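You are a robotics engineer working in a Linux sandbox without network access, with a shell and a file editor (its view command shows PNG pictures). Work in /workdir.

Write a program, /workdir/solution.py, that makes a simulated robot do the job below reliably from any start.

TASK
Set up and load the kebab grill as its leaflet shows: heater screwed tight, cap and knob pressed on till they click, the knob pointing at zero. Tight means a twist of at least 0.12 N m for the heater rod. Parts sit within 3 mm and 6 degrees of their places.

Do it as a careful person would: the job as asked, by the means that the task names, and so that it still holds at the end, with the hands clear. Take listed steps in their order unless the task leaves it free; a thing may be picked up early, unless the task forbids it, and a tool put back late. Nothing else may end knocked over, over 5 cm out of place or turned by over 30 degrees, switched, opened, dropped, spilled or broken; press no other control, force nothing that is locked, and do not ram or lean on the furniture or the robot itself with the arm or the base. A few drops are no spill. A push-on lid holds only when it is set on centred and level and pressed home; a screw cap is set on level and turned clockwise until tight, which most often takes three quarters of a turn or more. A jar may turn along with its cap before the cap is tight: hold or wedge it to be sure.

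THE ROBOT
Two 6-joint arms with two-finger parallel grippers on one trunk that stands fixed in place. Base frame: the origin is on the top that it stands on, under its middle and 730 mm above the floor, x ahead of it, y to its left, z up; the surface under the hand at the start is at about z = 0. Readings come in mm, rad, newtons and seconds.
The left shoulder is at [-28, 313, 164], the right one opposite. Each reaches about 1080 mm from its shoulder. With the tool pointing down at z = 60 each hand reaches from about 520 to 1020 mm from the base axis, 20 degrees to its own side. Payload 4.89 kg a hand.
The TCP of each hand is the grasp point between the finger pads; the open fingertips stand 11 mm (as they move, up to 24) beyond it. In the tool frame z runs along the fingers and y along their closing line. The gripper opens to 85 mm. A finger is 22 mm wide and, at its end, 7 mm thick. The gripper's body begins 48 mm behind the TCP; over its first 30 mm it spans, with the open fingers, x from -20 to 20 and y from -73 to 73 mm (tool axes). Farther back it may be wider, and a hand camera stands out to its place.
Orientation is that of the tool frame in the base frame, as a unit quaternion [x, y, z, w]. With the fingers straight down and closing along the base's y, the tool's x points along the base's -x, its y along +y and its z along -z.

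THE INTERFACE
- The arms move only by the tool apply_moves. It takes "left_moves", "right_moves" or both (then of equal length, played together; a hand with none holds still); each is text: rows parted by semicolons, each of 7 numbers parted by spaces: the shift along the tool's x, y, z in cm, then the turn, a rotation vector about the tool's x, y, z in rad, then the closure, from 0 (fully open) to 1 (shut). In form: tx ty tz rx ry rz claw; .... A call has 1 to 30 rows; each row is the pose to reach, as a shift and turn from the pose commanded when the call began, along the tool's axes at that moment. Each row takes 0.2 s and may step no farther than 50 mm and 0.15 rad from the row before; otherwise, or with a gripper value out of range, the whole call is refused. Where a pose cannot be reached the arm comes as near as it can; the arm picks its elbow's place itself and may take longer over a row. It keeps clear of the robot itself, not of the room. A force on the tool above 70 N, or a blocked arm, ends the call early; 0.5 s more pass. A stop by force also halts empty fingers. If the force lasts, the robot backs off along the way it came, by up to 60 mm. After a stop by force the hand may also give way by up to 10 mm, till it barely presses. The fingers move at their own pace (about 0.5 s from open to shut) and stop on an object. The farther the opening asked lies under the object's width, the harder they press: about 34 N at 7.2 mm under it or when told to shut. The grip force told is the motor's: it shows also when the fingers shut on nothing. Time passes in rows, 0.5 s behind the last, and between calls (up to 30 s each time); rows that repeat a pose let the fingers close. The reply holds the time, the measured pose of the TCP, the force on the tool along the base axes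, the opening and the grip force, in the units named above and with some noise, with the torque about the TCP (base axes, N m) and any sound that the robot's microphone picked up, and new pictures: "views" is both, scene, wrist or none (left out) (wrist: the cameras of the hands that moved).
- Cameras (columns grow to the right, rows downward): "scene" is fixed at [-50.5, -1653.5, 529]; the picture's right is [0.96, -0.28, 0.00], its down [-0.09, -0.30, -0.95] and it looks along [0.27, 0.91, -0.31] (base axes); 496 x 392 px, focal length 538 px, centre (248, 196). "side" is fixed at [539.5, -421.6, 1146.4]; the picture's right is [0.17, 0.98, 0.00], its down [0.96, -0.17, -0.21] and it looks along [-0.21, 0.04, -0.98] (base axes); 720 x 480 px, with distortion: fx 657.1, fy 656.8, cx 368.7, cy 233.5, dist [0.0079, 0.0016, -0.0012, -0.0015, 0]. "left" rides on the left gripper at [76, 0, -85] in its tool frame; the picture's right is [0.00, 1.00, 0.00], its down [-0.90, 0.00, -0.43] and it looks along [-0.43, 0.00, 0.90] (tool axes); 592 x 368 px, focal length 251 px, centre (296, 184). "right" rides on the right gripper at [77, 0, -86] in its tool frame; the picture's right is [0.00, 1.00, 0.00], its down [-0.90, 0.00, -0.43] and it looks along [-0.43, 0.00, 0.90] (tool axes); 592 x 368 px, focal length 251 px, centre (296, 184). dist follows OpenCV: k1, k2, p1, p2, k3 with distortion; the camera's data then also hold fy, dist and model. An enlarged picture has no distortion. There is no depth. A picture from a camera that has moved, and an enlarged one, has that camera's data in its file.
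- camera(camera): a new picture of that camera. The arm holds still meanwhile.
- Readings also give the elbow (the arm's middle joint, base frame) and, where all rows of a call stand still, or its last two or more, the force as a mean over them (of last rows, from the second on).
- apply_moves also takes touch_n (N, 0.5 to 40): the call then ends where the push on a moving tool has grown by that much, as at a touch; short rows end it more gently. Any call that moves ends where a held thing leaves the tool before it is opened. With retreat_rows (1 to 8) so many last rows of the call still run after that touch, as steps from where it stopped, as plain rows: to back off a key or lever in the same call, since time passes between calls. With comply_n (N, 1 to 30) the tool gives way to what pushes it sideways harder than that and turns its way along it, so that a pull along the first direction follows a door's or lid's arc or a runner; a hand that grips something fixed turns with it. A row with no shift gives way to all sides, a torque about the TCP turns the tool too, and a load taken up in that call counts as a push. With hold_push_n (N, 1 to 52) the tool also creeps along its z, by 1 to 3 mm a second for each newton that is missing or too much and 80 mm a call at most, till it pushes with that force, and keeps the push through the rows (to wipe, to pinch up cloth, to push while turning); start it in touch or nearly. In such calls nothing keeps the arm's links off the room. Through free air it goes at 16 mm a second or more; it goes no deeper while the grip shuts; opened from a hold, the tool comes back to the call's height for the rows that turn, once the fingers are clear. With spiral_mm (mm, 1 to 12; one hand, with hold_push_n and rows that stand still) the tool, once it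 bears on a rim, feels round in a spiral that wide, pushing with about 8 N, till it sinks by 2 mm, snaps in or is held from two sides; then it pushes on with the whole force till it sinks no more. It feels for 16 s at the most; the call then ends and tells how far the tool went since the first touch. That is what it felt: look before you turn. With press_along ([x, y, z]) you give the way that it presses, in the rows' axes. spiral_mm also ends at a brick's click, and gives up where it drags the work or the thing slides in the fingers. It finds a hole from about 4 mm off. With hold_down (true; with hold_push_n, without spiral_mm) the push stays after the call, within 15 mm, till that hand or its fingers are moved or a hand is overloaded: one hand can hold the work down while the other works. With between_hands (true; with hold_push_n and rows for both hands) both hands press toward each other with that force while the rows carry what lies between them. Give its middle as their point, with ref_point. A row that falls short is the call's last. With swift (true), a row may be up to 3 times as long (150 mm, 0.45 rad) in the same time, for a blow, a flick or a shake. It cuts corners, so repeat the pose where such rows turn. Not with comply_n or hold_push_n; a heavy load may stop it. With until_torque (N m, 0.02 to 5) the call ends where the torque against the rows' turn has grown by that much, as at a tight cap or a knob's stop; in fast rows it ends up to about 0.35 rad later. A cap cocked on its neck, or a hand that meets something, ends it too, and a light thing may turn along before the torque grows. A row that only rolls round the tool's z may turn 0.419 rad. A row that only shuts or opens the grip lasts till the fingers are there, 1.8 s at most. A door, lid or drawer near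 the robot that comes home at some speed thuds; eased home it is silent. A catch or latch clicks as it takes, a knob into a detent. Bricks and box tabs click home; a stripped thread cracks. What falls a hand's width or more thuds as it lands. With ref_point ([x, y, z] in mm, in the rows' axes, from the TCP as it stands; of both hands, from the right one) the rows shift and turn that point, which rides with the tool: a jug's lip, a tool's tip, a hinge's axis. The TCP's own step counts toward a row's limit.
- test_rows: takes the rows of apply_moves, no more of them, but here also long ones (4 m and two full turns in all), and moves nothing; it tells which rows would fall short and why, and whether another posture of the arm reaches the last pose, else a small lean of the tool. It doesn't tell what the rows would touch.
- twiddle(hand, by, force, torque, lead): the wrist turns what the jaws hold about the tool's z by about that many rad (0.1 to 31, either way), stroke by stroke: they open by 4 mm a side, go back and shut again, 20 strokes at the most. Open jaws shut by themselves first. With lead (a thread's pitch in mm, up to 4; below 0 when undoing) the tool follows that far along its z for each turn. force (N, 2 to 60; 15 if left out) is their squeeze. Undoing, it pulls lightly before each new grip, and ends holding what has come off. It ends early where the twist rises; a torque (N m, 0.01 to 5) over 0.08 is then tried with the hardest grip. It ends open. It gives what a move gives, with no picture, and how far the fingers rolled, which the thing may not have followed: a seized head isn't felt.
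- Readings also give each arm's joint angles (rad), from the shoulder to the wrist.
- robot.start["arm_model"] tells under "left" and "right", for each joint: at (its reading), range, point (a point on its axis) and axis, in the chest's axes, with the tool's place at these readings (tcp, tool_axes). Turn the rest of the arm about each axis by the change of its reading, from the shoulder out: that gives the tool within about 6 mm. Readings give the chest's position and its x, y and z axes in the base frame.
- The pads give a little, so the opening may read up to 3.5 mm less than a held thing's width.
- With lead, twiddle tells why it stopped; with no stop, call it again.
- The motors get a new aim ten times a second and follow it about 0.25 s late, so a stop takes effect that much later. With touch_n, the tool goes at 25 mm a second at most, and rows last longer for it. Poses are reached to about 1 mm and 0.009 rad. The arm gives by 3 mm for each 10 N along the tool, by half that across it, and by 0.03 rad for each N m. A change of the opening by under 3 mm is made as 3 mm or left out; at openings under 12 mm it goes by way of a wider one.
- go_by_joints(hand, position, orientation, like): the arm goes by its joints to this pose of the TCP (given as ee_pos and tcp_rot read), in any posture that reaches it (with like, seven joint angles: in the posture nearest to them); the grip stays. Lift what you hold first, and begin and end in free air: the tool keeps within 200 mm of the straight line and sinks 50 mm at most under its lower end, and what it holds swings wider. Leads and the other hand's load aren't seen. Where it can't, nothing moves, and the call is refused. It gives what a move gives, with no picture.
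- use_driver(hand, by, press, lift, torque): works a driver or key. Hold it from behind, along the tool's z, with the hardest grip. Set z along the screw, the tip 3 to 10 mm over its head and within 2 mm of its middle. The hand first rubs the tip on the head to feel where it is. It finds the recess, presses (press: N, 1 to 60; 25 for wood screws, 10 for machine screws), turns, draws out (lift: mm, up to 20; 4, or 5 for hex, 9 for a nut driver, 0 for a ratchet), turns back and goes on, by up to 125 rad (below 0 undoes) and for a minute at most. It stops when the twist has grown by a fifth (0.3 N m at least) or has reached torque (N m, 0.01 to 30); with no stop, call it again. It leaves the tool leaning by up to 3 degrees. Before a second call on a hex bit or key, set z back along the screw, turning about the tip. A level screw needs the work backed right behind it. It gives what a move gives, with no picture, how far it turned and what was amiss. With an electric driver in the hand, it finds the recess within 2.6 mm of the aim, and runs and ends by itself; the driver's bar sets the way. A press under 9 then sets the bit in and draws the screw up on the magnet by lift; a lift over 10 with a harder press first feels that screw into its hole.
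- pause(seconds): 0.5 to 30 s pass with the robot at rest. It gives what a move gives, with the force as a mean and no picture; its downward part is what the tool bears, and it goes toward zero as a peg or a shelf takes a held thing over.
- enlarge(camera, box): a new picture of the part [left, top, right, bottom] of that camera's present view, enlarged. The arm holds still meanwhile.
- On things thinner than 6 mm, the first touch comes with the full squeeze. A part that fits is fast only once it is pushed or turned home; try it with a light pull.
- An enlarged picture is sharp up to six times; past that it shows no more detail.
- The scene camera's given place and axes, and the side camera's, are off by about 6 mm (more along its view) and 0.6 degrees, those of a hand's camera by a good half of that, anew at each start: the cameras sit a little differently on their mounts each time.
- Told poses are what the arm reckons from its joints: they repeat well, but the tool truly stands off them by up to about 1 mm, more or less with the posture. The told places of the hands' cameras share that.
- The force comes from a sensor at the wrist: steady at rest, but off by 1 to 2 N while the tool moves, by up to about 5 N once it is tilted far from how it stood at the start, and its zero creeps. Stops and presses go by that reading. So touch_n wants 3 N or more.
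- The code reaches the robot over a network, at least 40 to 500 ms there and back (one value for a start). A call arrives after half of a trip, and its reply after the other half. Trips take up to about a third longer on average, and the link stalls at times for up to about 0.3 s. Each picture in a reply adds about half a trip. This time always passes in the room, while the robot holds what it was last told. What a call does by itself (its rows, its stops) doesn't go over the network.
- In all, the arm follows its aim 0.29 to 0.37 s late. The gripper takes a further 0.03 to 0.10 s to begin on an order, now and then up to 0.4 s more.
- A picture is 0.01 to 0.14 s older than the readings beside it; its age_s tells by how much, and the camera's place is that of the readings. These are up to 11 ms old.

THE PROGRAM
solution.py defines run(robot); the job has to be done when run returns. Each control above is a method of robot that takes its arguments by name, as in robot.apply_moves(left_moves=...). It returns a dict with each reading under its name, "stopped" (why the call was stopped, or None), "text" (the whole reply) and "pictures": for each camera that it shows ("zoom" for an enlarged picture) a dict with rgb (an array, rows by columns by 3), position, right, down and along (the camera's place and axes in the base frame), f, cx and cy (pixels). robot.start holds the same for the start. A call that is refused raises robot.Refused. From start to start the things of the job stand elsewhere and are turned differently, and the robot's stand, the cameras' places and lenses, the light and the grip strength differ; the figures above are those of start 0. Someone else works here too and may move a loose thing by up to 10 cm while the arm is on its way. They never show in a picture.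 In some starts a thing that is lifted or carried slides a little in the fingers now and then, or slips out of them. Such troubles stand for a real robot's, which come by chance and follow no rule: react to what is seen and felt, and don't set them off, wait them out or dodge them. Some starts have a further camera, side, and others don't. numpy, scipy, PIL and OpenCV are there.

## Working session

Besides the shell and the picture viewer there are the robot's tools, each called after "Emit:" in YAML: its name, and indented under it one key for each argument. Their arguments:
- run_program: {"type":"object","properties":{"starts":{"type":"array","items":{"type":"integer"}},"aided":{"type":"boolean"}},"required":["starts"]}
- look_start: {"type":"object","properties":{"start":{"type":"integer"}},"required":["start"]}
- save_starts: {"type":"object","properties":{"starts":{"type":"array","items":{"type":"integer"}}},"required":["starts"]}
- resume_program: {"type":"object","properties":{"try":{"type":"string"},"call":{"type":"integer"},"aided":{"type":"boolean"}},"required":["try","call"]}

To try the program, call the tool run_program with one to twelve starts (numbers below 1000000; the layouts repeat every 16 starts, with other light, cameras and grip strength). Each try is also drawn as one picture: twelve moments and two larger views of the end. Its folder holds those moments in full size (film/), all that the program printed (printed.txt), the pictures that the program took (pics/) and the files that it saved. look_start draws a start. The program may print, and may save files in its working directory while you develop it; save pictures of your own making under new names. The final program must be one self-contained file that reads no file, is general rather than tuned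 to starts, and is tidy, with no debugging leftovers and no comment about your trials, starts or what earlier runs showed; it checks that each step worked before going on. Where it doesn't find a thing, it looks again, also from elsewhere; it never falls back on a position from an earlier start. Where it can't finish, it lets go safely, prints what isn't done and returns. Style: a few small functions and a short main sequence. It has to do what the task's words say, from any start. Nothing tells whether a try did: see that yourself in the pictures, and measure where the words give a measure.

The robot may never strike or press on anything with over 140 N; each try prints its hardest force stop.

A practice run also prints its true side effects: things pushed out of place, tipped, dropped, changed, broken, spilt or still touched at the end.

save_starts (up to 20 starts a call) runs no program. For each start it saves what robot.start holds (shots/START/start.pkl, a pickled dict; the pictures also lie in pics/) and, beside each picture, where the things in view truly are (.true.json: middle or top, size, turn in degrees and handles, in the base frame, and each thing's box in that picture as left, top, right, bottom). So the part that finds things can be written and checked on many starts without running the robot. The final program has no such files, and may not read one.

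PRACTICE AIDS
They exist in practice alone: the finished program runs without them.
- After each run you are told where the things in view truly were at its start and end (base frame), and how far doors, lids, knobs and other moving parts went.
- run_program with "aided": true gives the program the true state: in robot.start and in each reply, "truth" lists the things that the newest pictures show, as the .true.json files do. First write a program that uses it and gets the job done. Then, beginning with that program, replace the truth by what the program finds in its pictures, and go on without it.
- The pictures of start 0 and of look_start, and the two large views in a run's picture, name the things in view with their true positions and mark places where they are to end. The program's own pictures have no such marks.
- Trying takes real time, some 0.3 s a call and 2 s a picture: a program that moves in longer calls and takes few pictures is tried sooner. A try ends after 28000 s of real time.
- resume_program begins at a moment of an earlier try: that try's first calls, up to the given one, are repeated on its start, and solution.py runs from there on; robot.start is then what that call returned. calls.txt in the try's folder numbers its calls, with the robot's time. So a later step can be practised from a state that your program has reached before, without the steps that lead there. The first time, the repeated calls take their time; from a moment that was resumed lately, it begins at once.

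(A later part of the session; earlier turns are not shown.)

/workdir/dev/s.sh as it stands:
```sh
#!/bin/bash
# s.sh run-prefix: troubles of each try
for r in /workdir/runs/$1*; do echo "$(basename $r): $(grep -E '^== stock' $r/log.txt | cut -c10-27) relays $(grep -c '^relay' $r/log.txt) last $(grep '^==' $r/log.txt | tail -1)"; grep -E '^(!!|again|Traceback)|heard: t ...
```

View /workdir/tmp/m.png

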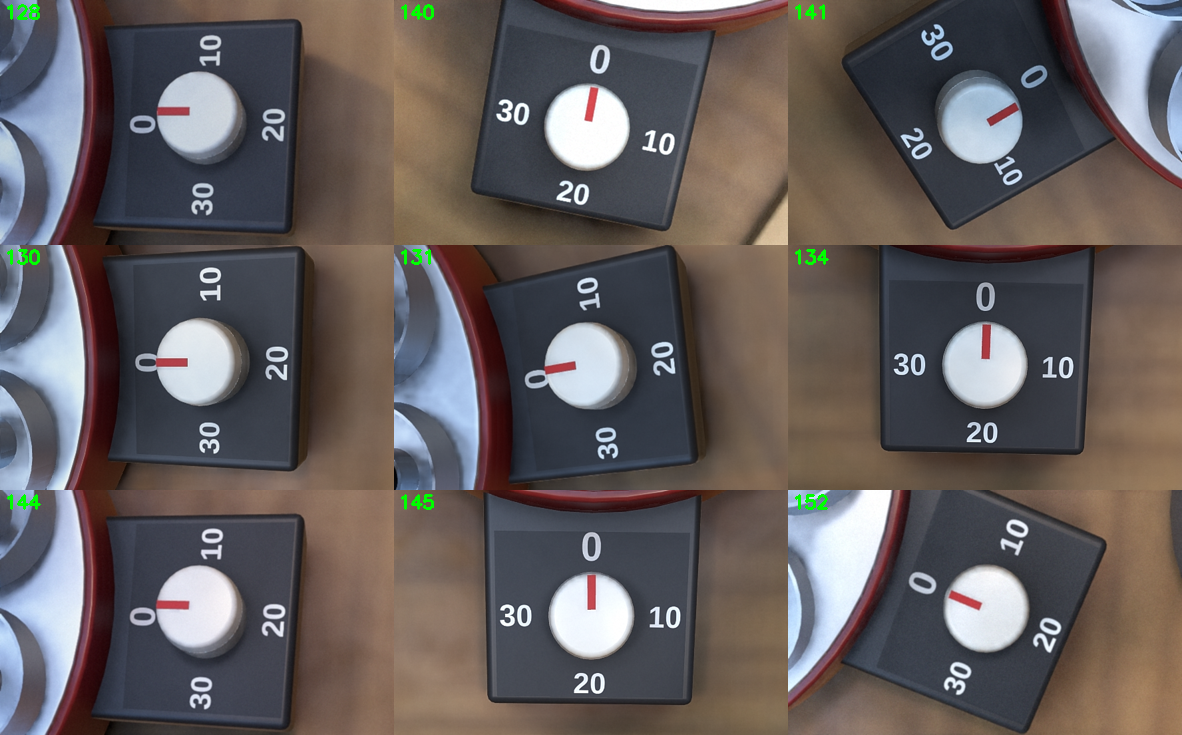

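View /workdir/runs/051_start152/film.png

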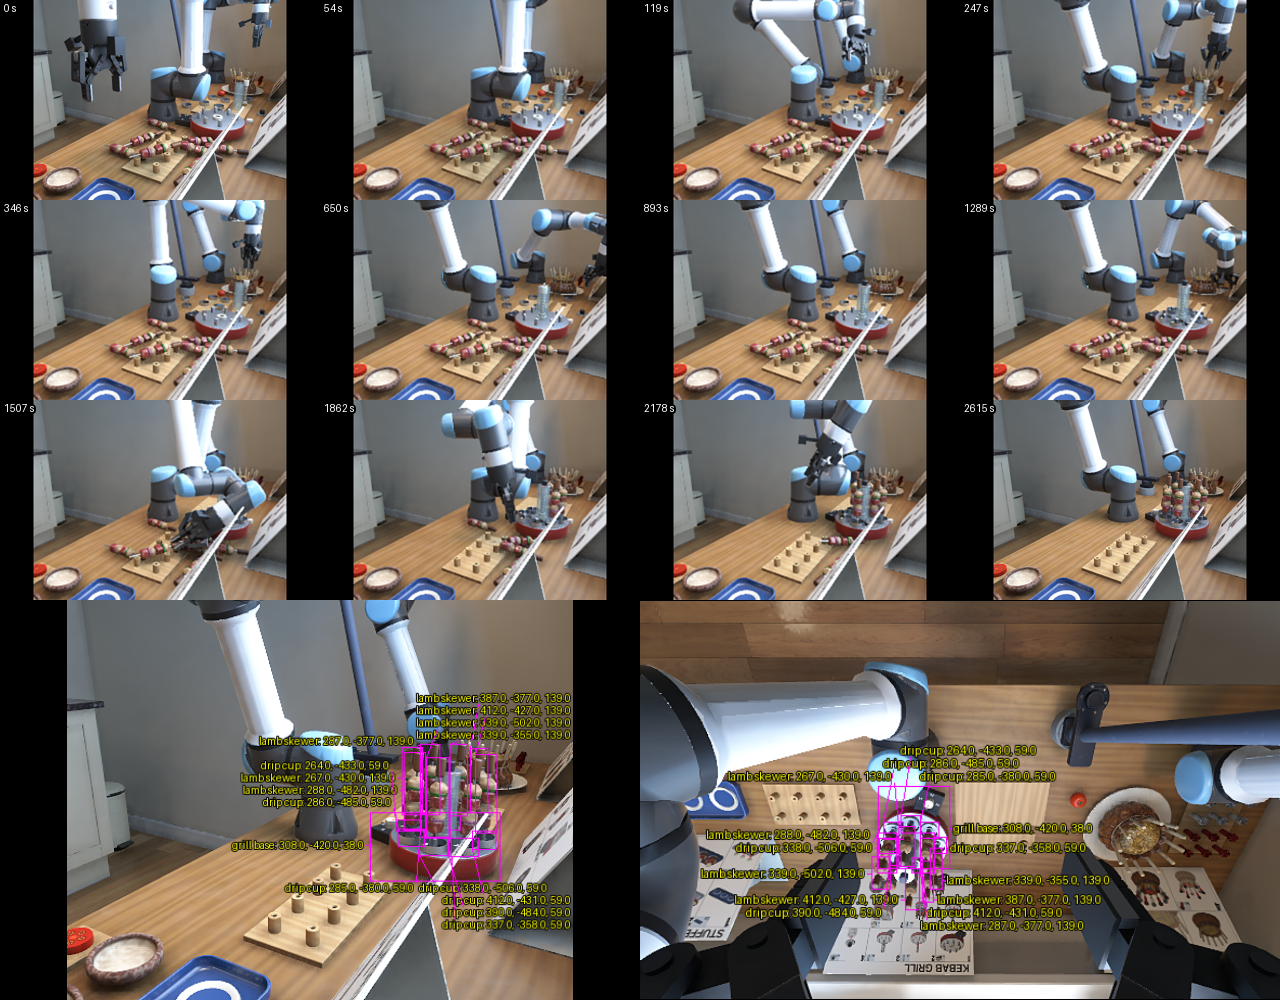

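Emit:
run_program:
  starts: [132,135,137,138,139,142]

```text
start 132: the program ran to its end; ended at 2720 s after 1066 calls; force stops 0; side effects: none; picture: runs/052_start132/film.png
truly, at the start (base frame, mm): grill base middle [343.0, -95.0, 38.0], turned -90.0 degrees; drip cup middle [161.0, 31.0, 9.0], turned 89.0 degrees; lamb skewer middle [406.0, -459.0, 25.0], turned 164.0 degrees; drip cup middle [198.0, 207.0, 17.0], turned -84.0 degrees; lamb skewer middle [299.0, -540.0, 15.0], turned -86.0 degrees; drip cup middle [41.0, 266.0, 9.0], turned -119.0 degrees; lamb skewer middle [513.0, -333.0, 22.0], turned -4.0 degrees; drip cup middle [87.0, 90.0, 9.0], turned -102.0 degrees; lamb skewer middle [431.0, -476.0, 15.0], turned 165.0 degrees; drip cup middle [520.0, 236.0, 9.0], turned -104.0 degrees; lamb skewer middle [248.0, -380.0, 16.0], turned 27.0 degrees; drip cup middle [324.0, 153.0, 19.0], turned -147.0 degrees; lamb skewer middle [477.0, -231.0, 15.0], turned 149.0 degrees; drip cup middle [237.0, 289.0, 19.0], turned 90.0 degrees; lamb skewer middle [420.0, -357.0, 27.0], turned 65.0 degrees; drip cup middle [332.0, 327.0, 16.0], turned 76.0 degrees
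truly, at the end (base frame, mm): grill base middle [343.0, -95.0, 38.0], turned -90.0 degrees; drip cup middle [443.0, -67.0, 59.0], turned 106.0 degrees; lamb skewer middle [305.0, -127.0, 139.0], turned 112.0 degrees; drip cup middle [346.0, -27.0, 59.0], turned 103.0 degrees; lamb skewer middle [407.0, -160.0, 139.0], turned 76.0 degrees; drip cup middle [307.0, -123.0, 59.0], turned 108.0 degrees; lamb skewer middle [349.0, -30.0, 139.0], turned -39.0 degrees; drip cup middle [443.0, -123.0, 59.0], turned 172.0 degrees; lamb skewer middle [351.0, -165.0, 139.0], turned 180.0 degrees; drip cup middle [404.0, -164.0, 59.0], turned -63.0 degrees; lamb skewer middle [309.0, -71.0, 139.0], turned 60.0 degrees; drip cup middle [404.0, -27.0, 59.0], turned 142.0 degrees; lamb skewer middle [405.0, -31.0, 139.0], turned 24.0 degrees; drip cup middle [307.0, -66.0, 59.0], turned 3.0 degrees; lamb skewer middle [445.0, -127.0, 139.0], turned -108.0 degrees; drip cup middle [347.0, -163.0, 59.0], turned 43.0 degrees
The grill is set up and loaded.
1066 5

start 135: the program ran to its end; ended at 2654 s after 1090 calls; force stops 0; side effects: none; picture: runs/052_start135/film.png
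truly, at the start (base frame, mm): grill base middle [349.0, -499.0, 38.0], turned -89.0 degrees; drip cup middle [237.0, -325.0, 19.0], turned 90.0 degrees; lamb skewer middle [162.0, -908.0, 15.0], turned -98.0 degrees; drip cup middle [332.0, -340.0, 19.0], turned 94.0 degrees; lamb skewer middle [225.0, -781.0, 29.0], turned 142.0 degrees; drip cup middle [333.0, -22.0, 9.0], turned 110.0 degrees; lamb skewer middle [365.0, -830.0, 15.0], turned 173.0 degrees; drip cup middle [317.0, -198.0, 19.0], turned -27.0 degrees; lamb skewer middle [176.0, -754.0, 32.0], turned 120.0 degrees; drip cup middle [528.0, -137.0, 9.0], turned -79.0 degrees; lamb skewer middle [361.0, -726.0, 21.0], turned -45.0 degrees; drip cup middle [460.0, -43.0, 9.0], turned -16.0 degrees; lamb skewer middle [118.0, -707.0, 15.0], turned 20.0 degrees; drip cup middle [211.0, -140.0, 19.0], turned 148.0 degrees; lamb skewer middle [430.0, -726.0, 15.0], turned -23.0 degrees; drip cup middle [333.0, -100.0, 19.0], turned -3.0 degrees
truly, at the end (base frame, mm): grill base middle [347.0, -488.0, 38.0], turned -113.0 degrees; drip cup middle [450.0, -501.0, 59.0], turned 90.0 degrees; lamb skewer middle [307.0, -501.0, 139.0], turned -161.0 degrees; drip cup middle [429.0, -554.0, 59.0], turned -81.0 degrees; lamb skewer middle [373.0, -426.0, 139.0], turned 29.0 degrees; drip cup middle [325.0, -449.0, 59.0], turned 13.0 degrees; lamb skewer middle [325.0, -452.0, 139.0], turned 22.0 degrees; drip cup middle [377.0, -576.0, 59.0], turned 89.0 degrees; lamb skewer middle [372.0, -575.0, 139.0], turned 125.0 degrees; drip cup middle [429.0, -449.0, 59.0], turned -158.0 degrees; lamb skewer middle [426.0, -447.0, 139.0], turned 173.0 degrees; drip cup middle [303.0, -501.0, 59.0], turned 85.0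 degrees; lamb skewer middle [324.0, -549.0, 139.0], turned 8.0 degrees; drip cup middle [324.0, -554.0, 59.0], turned -127.0 degrees; lamb skewer middle [432.0, -550.0, 139.0], turned 140.0 degrees; drip cup middle [378.0, -427.0, 59.0], turned -147.0 degrees
The grill is set up and loaded.
1090 1

start 137: the program ran to its end; ended at 2564 s after 1067 calls; force stops 0; side effects: none; picture: runs/052_start137/film.png
truly, at the start (base frame, mm): grill base middle [342.0, -495.0, 38.0], turned -90.0 degrees; drip cup middle [237.0, -325.0, 19.0], turned 90.0 degrees; lamb skewer middle [293.0, -948.0, 15.0], turned -70.0 degrees; drip cup middle [335.0, -336.0, 19.0], turned -170.0 degrees; lamb skewer middle [183.0, -858.0, 21.0], turned -132.0 degrees; drip cup middle [88.0, -191.0, 9.0], turned -100.0 degrees; lamb skewer middle [185.0, -568.0, 15.0], turned -139.0 degrees; drip cup middle [451.0, -11.0, 9.0], turned 27.0 degrees; lamb skewer middle [260.0, -830.0, 25.0], turned 80.0 degrees; drip cup middle [342.0, -23.0, 9.0], turned -54.0 degrees; lamb skewer middle [382.0, -777.0, 19.0], turned 128.0 degrees; drip cup middle [313.0, -182.0, 19.0], turned 90.0 degrees; lamb skewer middle [417.0, -710.0, 15.0], turned 121.0 degrees; drip cup middle [148.0, -312.0, 9.0], turned -113.0 degrees; lamb skewer middle [89.0, -624.0, 15.0], turned -154.0 degrees; drip cup middle [131.0, -86.0, 9.0], turned 108.0 degrees
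truly, at the end (base frame, mm): grill base middle [344.0, -483.0, 38.0], turned -112.0 degrees; drip cup middle [448.0, -495.0, 59.0], turned 85.0 degrees; lamb skewer middle [304.0, -498.0, 139.0], turned -101.0 degrees; drip cup middle [426.0, -547.0, 59.0], turned 19.0 degrees; lamb skewer middle [319.0, -550.0, 139.0], turned -23.0 degrees; drip cup middle [374.0, -421.0, 59.0], turned -56.0 degrees; lamb skewer middle [431.0, -547.0, 139.0], turned 107.0 degrees; drip cup middle [321.0, -443.0, 59.0], turned -84.0 degrees; lamb skewer middle [325.0, -444.0, 139.0], turned 38.0 degrees; drip cup middle [323.0, -547.0, 59.0], turned 0.0 degrees; lamb skewer middle [379.0, -567.0, 139.0], turned 128.0 degrees; drip cup middle [426.0, -442.0, 59.0], turned 28.0 degrees; lamb skewer middle [372.0, -424.0, 139.0], turned 8.0 degrees; drip cup middle [374.0, -569.0, 59.0], turned 80.0 degrees; lamb skewer middle [450.0, -491.0, 139.0], turned 59.0 degrees; drip cup middle [301.0, -496.0, 59.0], turned 11.0 degrees
The grill is set up and loaded.
1067 1

start 138: the program ran to its end; ended at 3765 s after 1498 calls; force stops 0; side effects: none; picture: runs/052_start138/film.png
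truly, at the start (base frame, mm): grill base middle [293.0, -445.0, 38.0], turned -90.0 degrees; drip cup middle [19.0, -282.0, 9.0], turned 70.0 degrees; lamb skewer middle [100.0, -572.0, 15.0], turned 123.0 degrees; drip cup middle [206.0, -278.0, 19.0], turned -162.0 degrees; lamb skewer middle [139.0, -822.0, 22.0], turned 131.0 degrees; drip cup middle [270.0, -32.0, 19.0], turned 38.0 degrees; lamb skewer middle [118.0, -730.0, 15.0], turned -13.0 degrees; drip cup middle [420.0, -3.0, 9.0], turned 93.0 degrees; lamb skewer middle [319.0, -632.0, 21.0], turned -137.0 degrees; drip cup middle [84.0, -99.0, 9.0], turned -10.0 degrees; lamb skewer middle [233.0, -596.0, 38.0], turned 141.0 degrees; drip cup middle [277.0, -163.0, 19.0], turned 36.0 degrees; lamb skewer middle [381.0, -713.0, 15.0], turned 109.0 degrees; drip cup middle [172.0, -10.0, 14.0], turned -178.0 degrees; lamb skewer middle [173.0, -886.0, 16.0], turned 120.0 degrees; drip cup middle [282.0, -294.0, 19.0], turned -98.0 degrees
truly, at the end (base frame, mm): grill base middle [308.0, -415.0, 38.0], turned -115.0 degrees; drip cup middle [334.0, -503.0, 59.0], turned -85.0 degrees; lamb skewer middle [412.0, -437.0, 139.0], turned -46.0 degrees; drip cup middle [387.0, -483.0, 59.0], turned 102.0 degrees; lamb skewer middle [387.0, -487.0, 139.0], turned 117.0 degrees; drip cup middle [340.0, -356.0, 59.0], turned -115.0 degrees; lamb skewer middle [290.0, -377.0, 139.0], turned 22.0 degrees; drip cup middle [287.0, -374.0, 59.0], turned -84.0 degrees; lamb skewer middle [287.0, -480.0, 139.0], turned -160.0 degrees; drip cup middle [283.0, -479.0, 59.0], turned -87.0 degrees; lamb skewer middle [264.0, -426.0, 139.0], turned -37.0 degrees; drip cup middle [392.0, -379.0, 59.0], turned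 -64.0 degrees; lamb skewer middle [395.0, -377.0, 139.0], turned 21.0 degrees; drip cup middle [263.0, -427.0, 59.0], turned -153.0 degrees; lamb skewer middle [337.0, -506.0, 139.0], turned 170.0 degrees; drip cup middle [411.0, -432.0, 59.0], turned -133.0 degrees
The grill is set up and loaded.
1498 12

start 139: the program ran to its end; ended at 2321 s after 1043 calls; force stops 0; side effects: none; picture: runs/052_start139/film.png
truly, at the start (base frame, mm): grill base middle [309.0, -85.0, 38.0], turned -89.0 degrees; drip cup middle [237.0, 75.0, 19.0], turned 90.0 degrees; lamb skewer middle [476.0, -190.0, 15.0], turned 152.0 degrees; drip cup middle [312.0, 195.0, 19.0], turned -23.0 degrees; lamb skewer middle [453.0, -350.0, 15.0], turned 4.0 degrees; drip cup middle [349.0, 373.0, 9.0], turned 120.0 degrees; lamb skewer middle [406.0, -304.0, 15.0], turned 162.0 degrees; drip cup middle [130.0, 139.0, 9.0], turned -90.0 degrees; lamb skewer middle [185.0, -274.0, 15.0], turned -10.0 degrees; drip cup middle [310.0, 287.0, 19.0], turned -18.0 degrees; lamb skewer middle [253.0, -544.0, 15.0], turned -94.0 degrees; drip cup middle [524.0, 340.0, 9.0], turned -61.0 degrees; lamb skewer middle [248.0, -176.0, 15.0], turned 66.0 degrees; drip cup middle [237.0, 289.0, 19.0], turned 90.0 degrees; lamb skewer middle [361.0, -394.0, 30.0], turned 129.0 degrees; drip cup middle [108.0, 240.0, 9.0], turned 117.0 degrees
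truly, at the end (base frame, mm): grill base middle [309.0, -84.0, 38.0], turned -89.0 degrees; drip cup middle [409.0, -54.0, 59.0], turned -56.0 degrees; lamb skewer middle [407.0, -50.0, 139.0], turned -106.0 degrees; drip cup middle [368.0, -15.0, 59.0], turned -92.0 degrees; lamb skewer middle [270.0, -54.0, 139.0], turned 76.0 degrees; drip cup middle [314.0, -153.0, 59.0], turned 63.0 degrees; lamb skewer middle [276.0, -110.0, 139.0], turned -165.0 degrees; drip cup middle [410.0, -111.0, 59.0], turned -103.0 degrees; lamb skewer middle [307.0, -17.0, 139.0], turned 107.0 degrees; drip cup middle [312.0, -16.0, 59.0], turned -164.0 degrees; lamb skewer middle [313.0, -149.0, 139.0], turned -179.0 degrees; drip cup middle [274.0, -113.0, 59.0], turned -150.0 degrees; lamb skewer middle [370.0, -18.0, 139.0], turned 164.0 degrees; drip cup middle [371.0, -151.0, 59.0], turned 61.0 degrees; lamb skewer middle [374.0, -154.0, 139.0], turned 4.0 degrees; drip cup middle [273.0, -57.0, 59.0], turned 16.0 degrees
The grill is set up and loaded.
1043 1

start 142: the program ran to its end; ended at 2589 s after 1198 calls; force stops 0; side effects: none; picture: runs/052_start142/film.png
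truly, at the start (base frame, mm): grill base middle [355.0, -16.0, 38.0], turned -86.0 degrees; drip cup middle [237.0, 175.0, 19.0], turned 90.0 degrees; lamb skewer middle [237.0, -199.0, 33.0], turned 13.0 degrees; drip cup middle [313.0, 175.0, 19.0], turned 90.0 degrees; lamb skewer middle [383.0, -350.0, 33.0], turned -24.0 degrees; drip cup middle [125.0, 181.0, 9.0], turned 54.0 degrees; lamb skewer middle [253.0, -360.0, 25.0], turned -102.0 degrees; drip cup middle [313.0, 246.0, 19.0], turned 90.0 degrees; lamb skewer middle [175.0, -198.0, 16.0], turned 48.0 degrees; drip cup middle [239.0, 285.0, 19.0], turned -177.0 degrees; lamb skewer middle [435.0, -372.0, 15.0], turned -142.0 degrees; drip cup middle [313.0, 318.0, 19.0], turned 90.0 degrees; lamb skewer middle [326.0, -471.0, 15.0], turned -107.0 degrees; drip cup middle [92.0, 296.0, 9.0], turned -28.0 degrees; lamb skewer middle [175.0, 29.0, 15.0], turned -55.0 degrees; drip cup middle [296.0, 418.0, 19.0], turned 157.0 degrees
truly, at the end (base frame, mm): grill base middle [355.0, -15.0, 38.0], turned -87.0 degrees; drip cup middle [454.0, 18.0, 59.0], turned -145.0 degrees; lamb skewer middle [320.0, 15.0, 139.0], turned -160.0 degrees; drip cup middle [457.0, -39.0, 59.0], turned -103.0 degrees; lamb skewer middle [458.0, -35.0, 139.0], turned -84.0 degrees; drip cup middle [413.0, 56.0, 59.0], turned -138.0 degrees; lamb skewer middle [408.0, 57.0, 139.0], turned 107.0 degrees; drip cup middle [419.0, -81.0, 59.0], turned 124.0 degrees; lamb skewer middle [318.0, -42.0, 139.0], turned 93.0 degrees; drip cup middle [363.0, -83.0, 59.0], turned 140.0 degrees; lamb skewer middle [363.0, -87.0, 139.0], turned 167.0 degrees; drip cup middle [318.0, 11.0, 59.0], turned -1.0 degrees; lamb skewer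 middle [422.0, -84.0, 139.0], turned 26.0 degrees; drip cup middle [320.0, -45.0, 59.0], turned -149.0 degrees; lamb skewer middle [454.0, 22.0, 139.0], turned 17.0 degrees; drip cup middle [356.0, 54.0, 59.0], turned 14.0 degrees
The grill is set up and loaded.
1198 4
```

```bash
cd /workdir; dev/s.sh 052
```

```text
052_start132: [1, 1, 1, 8, 1, 8] relays 8 last == knob 0 1063 2487
197 fingers met something beside cap;208 a cap is not where it was seen;513 no way to move skewer;829 fingers met something beside skewer;897 a skewer is not where it was seen;

052_start135: [1, 1, 1, 8, 1, 8] relays 5 last == knob 0 1087 2507
again: cup does not go down;967 right HELD held thing left tool;

052_start137: [1, 1, 1, 8, 1, 8] relays 8 last == knob 0 1064 2444
222 cap is not in hand;again: cup does not go down;

052_start138: [1, 1, 1, 8, 1, 8] relays 16 last == knob 0 1495 3402
684 no way to move skewer;#731 THUD;731 skewer is not in hand;831 fingers met something beside skewer;847 fingers met something beside skewer;870 fingers met something beside skewer;887 fingers met something beside skewer;1160 skewer is not in hand;1185 no way to move skewer;1201 fingers met something beside skewer;1226 fingers met something beside skewer;#1277 THUD;1277 right HELD held thing left tool;1377 fingers met something beside skewer;

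052_start139: [1, 1, 1, 8, 1, 8] relays 10 last == knob 0 1040 2210
200 cap is not in hand;

052_start142: [1, 1, 1, 8, 1, 8] relays 12 last == knob 0 1195 2544
359 cup is not in hand;again: cup does not go down;782 fingers met something beside skewer;802 fingers met something beside skewer;1026 a skewer is not where it was seen;
```

```bash
cd /workdir; ls; cd dev; cat final.py; python3 final.py /workdir/tmp/final_try.py; wc /workdir/tmp/final_try.py
```

```text
dev
pics
runs
shots
solution.py
src
start0
tmp
"""Builds the final solution.py: the sources without the note lines."""
import glob,ast,re,sys
text=''.join(open(f).read() for f in sorted(glob.glob('/workdir/src/[0-8]*.py')))
lines=[l for l in text.split('\n') if not l.lstrip().startswith('note(')]
text='\n'.join(lines)
text=re.sub(r'except Trouble as (\w+):\n( +)(?!.*\b\1\b)',lambda m:m[0],text)
tree=ast.parse(text)
# unused "as name" in handlers
for h in sorted((n for n in ast.walk(tree) if isinstance(n,ast.ExceptHandler) and n.name),key=lambda n:-n.lineno):
    if not any(isinstance(x,ast.Name) and x.id==h.name for b in h.body for x in ast.walk(b)):
        lines[h.lineno-1]=lines[h.lineno-1].replace(' as '+h.name,'')
text='\n'.join(lines); tree=ast.parse(text)
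words=re.findall(r'\w+',text)
for n in ast.walk(tree):
    names=[]
    if isinstance(n,(ast.FunctionDef,ast.ClassDef)): names=[n.name]
    if isinstance(n,(ast.Import,ast.ImportFrom)): names=[a.asname or a.name for a in n.names]
    if isinstance(n,ast.Name) and isinstance(n.ctx,ast.Store): names=[n.id]
    if isinstance(n,ast.Attribute) and isinstance(n.ctx,ast.Store): names=[n.attr]
    for x in names:
        if words.count(x)<2 and not x.startswith('__') and x not in('run','_'): print('unused',x)
for fn in (n for n in ast.walk(tree) if isinstance(n,ast.FunctionDef)):
    st={x.id for x in ast.walk(fn) if isinstance(x,ast.Name) and isinstance(x.ctx,ast.Store)}|{a.arg for a in fn.args.args}
    ld={x.id for x in ast.walk(fn) if isinstance(x,ast.Name) and isinstance(x.ctx,ast.Load)}
    if st-ld-{'_','self'}: print('unused in',fn.name,st-ld-{'_','self'})
for i,l in enumerate(text.split('\n')):
    if len(l)>120: print('long',i+1)
assert 'note(' not in text
open(sys.argv[1] if len(sys.argv)>1 else '/workdir/tmp/final.py','w').write(text); print(len(text.split('\n')),'lines')
2023 lines
 2022 12760 99410 /workdir/tmp/final_try.py
```

```bash
cd /workdir; wc src/*.py; cat src/10_base.py src/20_view.py
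```

```text
   187   1200   7796 src/10_base.py
    99    617   5045 src/20_view.py
   268   1944  14896 src/30_see.py
    82    572   3992 src/35_detect.py
   229   1415  11950 src/40_arm.py
   215   1446  12099 src/50_world.py
    78    493   3737 src/55_survey.py
   251   1759  13160 src/60_plan.py
   240   1452  11190 src/70_hand.py
   399   2035  17520 src/80_steps.py
  2048  12933 101385 total
"""Sets up and loads the kebab grill: heater, glass tube, cap, drip cups, skewers, knob.

Lengths are in mm, angles in rad, and a pose is a 4 x 4 matrix (or a stack of them) in the base frame.
"""
from contextlib import contextmanager, suppress
from dataclasses import dataclass, replace
from functools import lru_cache
from itertools import product

import cv2
import numpy as np
from scipy import ndimage
from scipy.optimize import least_squares
from scipy.spatial.transform import Rotation

cv2.setNumThreads(1)
X, Y, Z = np.eye(3)
rad, norm, inv = np.radians, np.linalg.norm, np.linalg.inv
rng = np.random.default_rng(0)


class Trouble(Exception):
    """A step did not work, but may be tried again."""


# ---------------------------------------------------------------- geometry

def pose(axes=np.eye(3), place=(0, 0, 0)):
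    axes, place = np.asarray(axes, float), np.asarray(place, float)
    T = np.zeros(np.broadcast_shapes(axes.shape[:-2], place.shape[:-1]) + (4, 4))
    T[..., :3, :3], T[..., :3, 3], T[..., 3, 3] = axes, place, 1
    return T


def shift(offset):
    return pose(place=offset)


def turn(axis, angle=1.0):
    vector = np.asarray(angle, float)[..., None] * axis
    return pose(Rotation.from_rotvec(vector.reshape(-1, 3)).as_matrix().reshape(vector.shape + (3,)))


def at(T):
    return T[..., :3, 3]


def axis_of(T):
    return T[..., :3, 2]


def apply(T, points):
    return points @ np.swapaxes(T[..., :3, :3], -1, -2) + T[..., None, :3, 3]


def dot(a, b):
    return (a * b).sum(-1)


def unit(v):
    return v / (norm(v, axis=-1, keepdims=True) + 1e-9)


def pointing(axis, place=(0, 0, 0), towards=(0.0007, 0.0011, 1)):
    """The pose whose z is the given axis and whose x is nearest to `towards`."""
    z = unit(np.asarray(axis, float))
    y = unit(np.cross(z, towards))
    return pose(np.stack([np.cross(y, z), y, z], -1), place)


def rotvec(T):
    return Rotation.from_matrix(T[..., :3, :3]).as_rotvec()


def grid(*ranges):
    return np.stack(np.meshgrid(*ranges, indexing='ij'), -1).reshape(-1, len(ranges))


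def circle(n):
    return np.arange(n) * 2 * np.pi / n


def ring(n):
    """Level unit vectors all round."""
    return np.c_[np.cos(circle(n)), np.sin(circle(n)), np.zeros(n)]


def cylinder(start, end, radius):
    return np.r_[start, end, radius]


def cylinder_distance(points, cylinders):
    """Distance from each point to the nearest of the solid cylinders."""
    start, end, radius = cylinders[:, :3], cylinders[:, 3:6], cylinders[:, 6]
    middle, axis, half = (start + end) / 2, unit(end - start), norm(end - start, axis=1) / 2
    along = points @ axis.T - dot(middle, axis)
    squared = dot(points, points)[..., None] - 2 * points @ middle.T + dot(middle, middle) - along ** 2
    a, r = np.abs(along) - half, np.sqrt(np.maximum(squared, 0)) - radius
    return np.where((a > 0) & (r > 0), np.sqrt(a * a + r * r), np.maximum(a, r)).min(-1)


# ---------------------------------------------------------------- the robot's body

MIRROR = {'right': np.array([1, 1, 1]), 'left': np.array([1, -1, 1])}
SHOULDER = np.array([60, -420, 164.0])
UPPER, FORE, SIDEWAYS, WRIST, TOOL = 425, 392, 134, 100, 242
LIMITS = np.array([[-2.9, 2.9], [-1.6, 1.9], [0.25, 2.8], [-1.1, 4.7], [0.2, 2.9], [-2.9, 2.9]])
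MAST = np.array([cylinder((12, 0, 0), (12, 0, 100), 48), cylinder((75, 0, 105), (-85, 0, 105), 32),
                 cylinder((14, 0, 110), (-180, 0, 860), 22), cylinder((-170, -130, 860), (-170, 130, 860), 90)])
FEET = np.array([cylinder(SHOULDER * m * (1, 1, 0), SHOULDER * m - 76 * Z, 102) for m in MIRROR.values()])
CAMERA = pose([[0, -0.903, -0.43], [1, 0, 0], [0, -0.43, 0.903]], (77, 0, -86))
DOWN = turn(Y, np.pi)


def skeleton(side, q):
    """The arm's links as (start, end, radius), from the foot to the flange, and the tool's pose."""
    yaw, lean, bend, pitch, tilt, roll = np.moveaxis(np.asarray(q, float)[..., None], -2, 0)
    ahead = np.cos(yaw) * X + np.sin(yaw) * Y
    side_way = np.cross(Z, ahead)

    def leaning(angle):
        return np.sin(angle) * ahead + np.cos(angle) * Z

    base = SHOULDER + 0 * ahead
    elbow = base + UPPER * leaning(lean)
    wrist = elbow + FORE * leaning(lean + bend)
    link = leaning(lean + bend - pitch + np.pi / 2)
    z = side_way * np.cos(tilt) - leaning(lean + bend - pitch) * np.sin(tilt)
    x = -link * np.cos(roll) - np.cross(z, link) * np.sin(roll)
    knee = wrist + SIDEWAYS * side_way
    head = knee + WRIST * link
    links = [(base - 164 * Z, base + 10 * Z, 70), (base + 50 * side_way, base + 150 * side_way, 66),
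             (base + 138 * side_way, elbow + 138 * side_way, 54), (elbow + 150 * side_way, elbow + 10 * side_way, 68),
             (elbow + 7 * side_way, wrist + 7 * side_way, 48), (wrist - 20 * side_way, knee, 48),
             (knee - 22 * link, head, 48), (head - 22 * z, head + 85 * z, 46)]
    m = MIRROR[side]
    tool = pose(np.stack([x * m, np.cross(z * m, x * m), z * m], -1), (head + TOOL * z) * m)
    return [(a * m, b * m, r) for a, b, r in links], tool


def joints_for(side, T):
    """Joint angles that put the tool at these poses, in the arm's usual posture; NaN where there are none."""
    m = MIRROR[side]
    x, z = T[..., :3, 0] * m, axis_of(T) * m
    head = at(T) * m - TOOL * z - SHOULDER
    with np.errstate(invalid='ignore', divide='ignore'):
        yaw = np.arctan2(head[..., 1], head[..., 0]) - np.arcsin(SIDEWAYS / np.hypot(head[..., 0], head[..., 1]))
        ahead = np.cos(yaw)[..., None] * X + np.sin(yaw)[..., None] * Y
        link = unit(np.cross(z, np.cross(Z, ahead)))
        out, up = dot(head - WRIST * link, ahead), dot(head - WRIST * link, Z)
        bend = np.arccos((out ** 2 + up ** 2 - UPPER ** 2 - FORE ** 2) / (2 * UPPER * FORE))
        lean = np.arctan2(out, up) - np.arctan2(FORE * np.sin(bend), UPPER + FORE * np.cos(bend))
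        q = np.stack([yaw, lean, bend, lean + bend - np.arctan2(-link[..., 2], dot(link, ahead)),
                      np.arccos(dot(z, np.cross(Z, ahead))), np.arctan2(-dot(x, np.cross(z, link)), -dot(x, link))], -1)
    q = (q - LIMITS.mean(1) + np.pi) % (2 * np.pi) - np.pi + LIMITS.mean(1)
    return np.where(((q >= LIMITS[:, 0]) & (q <= LIMITS[:, 1])).all(-1, keepdims=True), q, np.nan)


def fingertip(opening):
    """How far the fingertips stand beyond the TCP."""
    return 24 - 13 * (np.minimum(opening, 85) / 85) ** 2.5


def hand_spheres(opening):
    """Spheres (x, y, z, radius) that cover the gripper and its camera, in the tool's frame."""
    y, tip = opening / 2, fingertip(opening)
    outer = np.array([0, 53 + 11 * opening / 85, -62 - 24 * opening / 85, 16])
    finger = [(x, y + 3.3, tip - z, 3.5) for x in (-7.5, 0, 7.5) for z in (3.5, 11, 19, 28)]
    finger += [(x, y + 8, tip - z, 5.5) for x in (-3, 3) for z in (11, 20, 29)]
    finger += [(x, y + out, tip - z, 12) for x in (-6, 6) for out, z in ((10, 43), (22, 50))]
    finger += [outer, (outer + (0, y + 22, tip - 50, 20)) / 2, (0, 15 + y / 3, -62, 21), (0, 27, -85, 21)]
    body = [(0, 0, -122, 44), (-44, 0, -94, 22), (-44, 0, -110, 22), (81, 0, -100, 24), (55, 0, -118, 12)]
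    return np.vstack([finger, np.multiply(finger, (1, -1, 1, 1)), body])


def link_spheres(links):
    """Spheres along the moving links: their centres, radii and link numbers."""
    spheres = [(a + (b - a) * t, r, k) for k, ((a, b, r), n) in enumerate(zip(links, (0, 3, 8, 3, 9, 4, 3, 4)))
               for t in np.linspace(0, 1, n)]
    centres, radii, numbers = zip(*spheres)
    return np.stack(centres, -2), np.array(radii, float), np.array(numbers)


def segment_distance(points, start, end):
    span = (end - start)[..., None, :]
    offset = points - start[..., None, :]
    return norm(offset - np.clip(dot(offset, span) / dot(span, span), 0, 1)[..., None] * span, axis=-1)


# ---------------------------------------------------------------- pictures

class View:
    """A picture with its camera's pose; `hidden` marks the pixels that are not to be looked at."""

    def __init__(self, picture, arm, robot_spheres):
        axes = Rotation.from_matrix(np.stack([picture[k] for k in ('right', 'down', 'along')], -1)).as_matrix()
        self.told = pose(axes, picture['position'])
        self.side, self.T = arm.side, self.told @ arm.mount
        self.f, self.centre = picture['f'], np.array([picture['cx'], picture['cy']]) - 0.5
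        self.rgb, self.robot = picture['rgb'], robot_spheres
        self.hide(())

    def hide(self, parts):
        """Marks the robot and these parts as hidden."""
        layer.cache_clear()
        self.hidden = np.zeros(self.rgb.shape[:2], np.uint8)
        for *centre, radius in np.vstack([self.robot] + [part.spheres() + (0, 0, 0, 3) for part in parts]):
            outline = apply(pointing(centre - at(self.T), centre), radius * ring(12))
            if self.depth(outline).min() > 5:
                cv2.fillConvexPoly(self.hidden, self.project(outline).round().astype(np.int32), 1)

    def depth(self, points):
        return (points - at(self.T)) @ axis_of(self.T)

    def project(self, points):
        local = (points - at(self.T)) @ self.T[:3, :3]
        return self.centre + self.f * local[..., :2] / np.maximum(local[..., 2:], 1)


def sample(image, pixels, outside=0):
    """The image's values at these pixels, of any shape."""
    flat = np.asarray(pixels, np.float32).reshape(-1, 2)
    rows = np.resize(flat, (-(-len(flat) // 1024), 1024, 2))
    values = cv2.remap(image, rows, None, cv2.INTER_LINEAR, borderValue=(outside,) * 4)
    return values.reshape(rows.shape[0] * 1024, -1)[:len(flat)].reshape(pixels.shape[:-1] + image.shape[2:])


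def stereo(a, b, middle, near, far):
    """Surface points around `middle`, between two depths, from two views that were taken side by side."""
    if (at(b.T) - at(a.T)) @ a.T[:3, 0] < 0:
        a, b = b, a
    base = at(b.T) - at(a.T)
    axes = pointing(base, towards=axis_of(a.T))[:3, :3] @ [[0, 0, 1], [0, -1, 0], [1, 0, 0]]
    least = int(a.f * norm(base) / far)
    count = (int(a.f * norm(base) / near) - least) // 16 * 16 + 16
    local = (middle - at(a.T)) @ axes
    height, width = a.hidden.shape
    pixels = grid(np.arange(height) - height / 2, np.arange(-count, width) - width / 2)[:, ::-1].reshape(height, -1, 2)
    rays = (pixels / a.f + local[:2] / local[2]) @ axes[:, :2].T + axes[:, 2]
    seen = a.project(at(a.T) + 1000 * rays), b.project(at(b.T) + 1000 * (rays - least / a.f * axes[:, 0]))
    images = [cv2.GaussianBlur(sample(view.rgb, p), (0, 0), 0.8) for view, p in zip((a, b), seen)]
    matcher = cv2.StereoSGBM_create(0, count, 5, P1=600, P2=4000, disp12MaxDiff=1, preFilterCap=31, uniquenessRatio=10,
                                    speckleWindowSize=200, speckleRange=1, mode=cv2.STEREO_SGBM_MODE_SGBM_3WAY)
    disparity = matcher.compute(*images) / 16
    points = at(a.T) + rays * (a.f * norm(base) / (np.maximum(disparity, 1) + least))[..., None]
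    good = (disparity > 1) & (disparity < count - 2)
    for view in (a, b):
        good &= sample(view.hidden, view.project(points), 1) == 0
    return points[good]


def levelled(points):
    """Surface points, raised or lowered so that the table's top among them lies at zero."""
    plan = np.c_[points[:, :2] - points[:, :2].mean(0), np.ones(len(points))]
    low = np.abs(points[:, 2]) < 25
    plane = np.r_[0, 0, np.percentile(points[low, 2], 35)]
    for tolerance in (8, 5, 3, 2, 2):
        near = np.abs(points[:, 2] - plan @ plane) < tolerance
        plane = np.linalg.lstsq(plan[near], points[near, 2], rcond=None)[0]
    return points - np.outer(plan @ plane, Z)


def agreement(points, view, surface):
    """For each point: 1 if the surface seen from a view passes through it, -1 if it lies beyond it, else 0."""
    depths = np.full(np.add(view.hidden.shape, 4) // 2, np.nan)
    rows, columns = depths.shape

    def cells(p):
        return tuple(np.clip(view.project(p) / 2 + 1, 0, (columns - 1, rows - 1)).astype(int).T[::-1])

    np.fmin.at(depths, cells(surface), view.depth(surface))
    depths[[0, -1]] = depths[:, [0, -1]] = np.nan
    gap = depths[cells(points)] - view.depth(points)
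    return (np.abs(gap) < 14).astype(int) - (gap > 22)


def height_map(points, corner, shape, cell, share, least):
    """The height under which a share of each cell's points lie; NaN for cells with too few."""
    cells = np.round((points[:, :2] - corner) / cell).astype(int)
    inside = ((cells >= 0) & (cells < shape)).all(1)
    numbers, z = np.ravel_multi_index(cells[inside].T, shape), points[inside, 2]
    order = np.lexsort((z, numbers))
    numbers, first, count = np.unique(numbers[order], return_index=True, return_counts=True)
    heights = np.full(shape, np.nan)
    heights.flat[numbers[count >= least]] = z[order][first + (share * (count - 1)).astype(int)][count >= least]
    return heights
```

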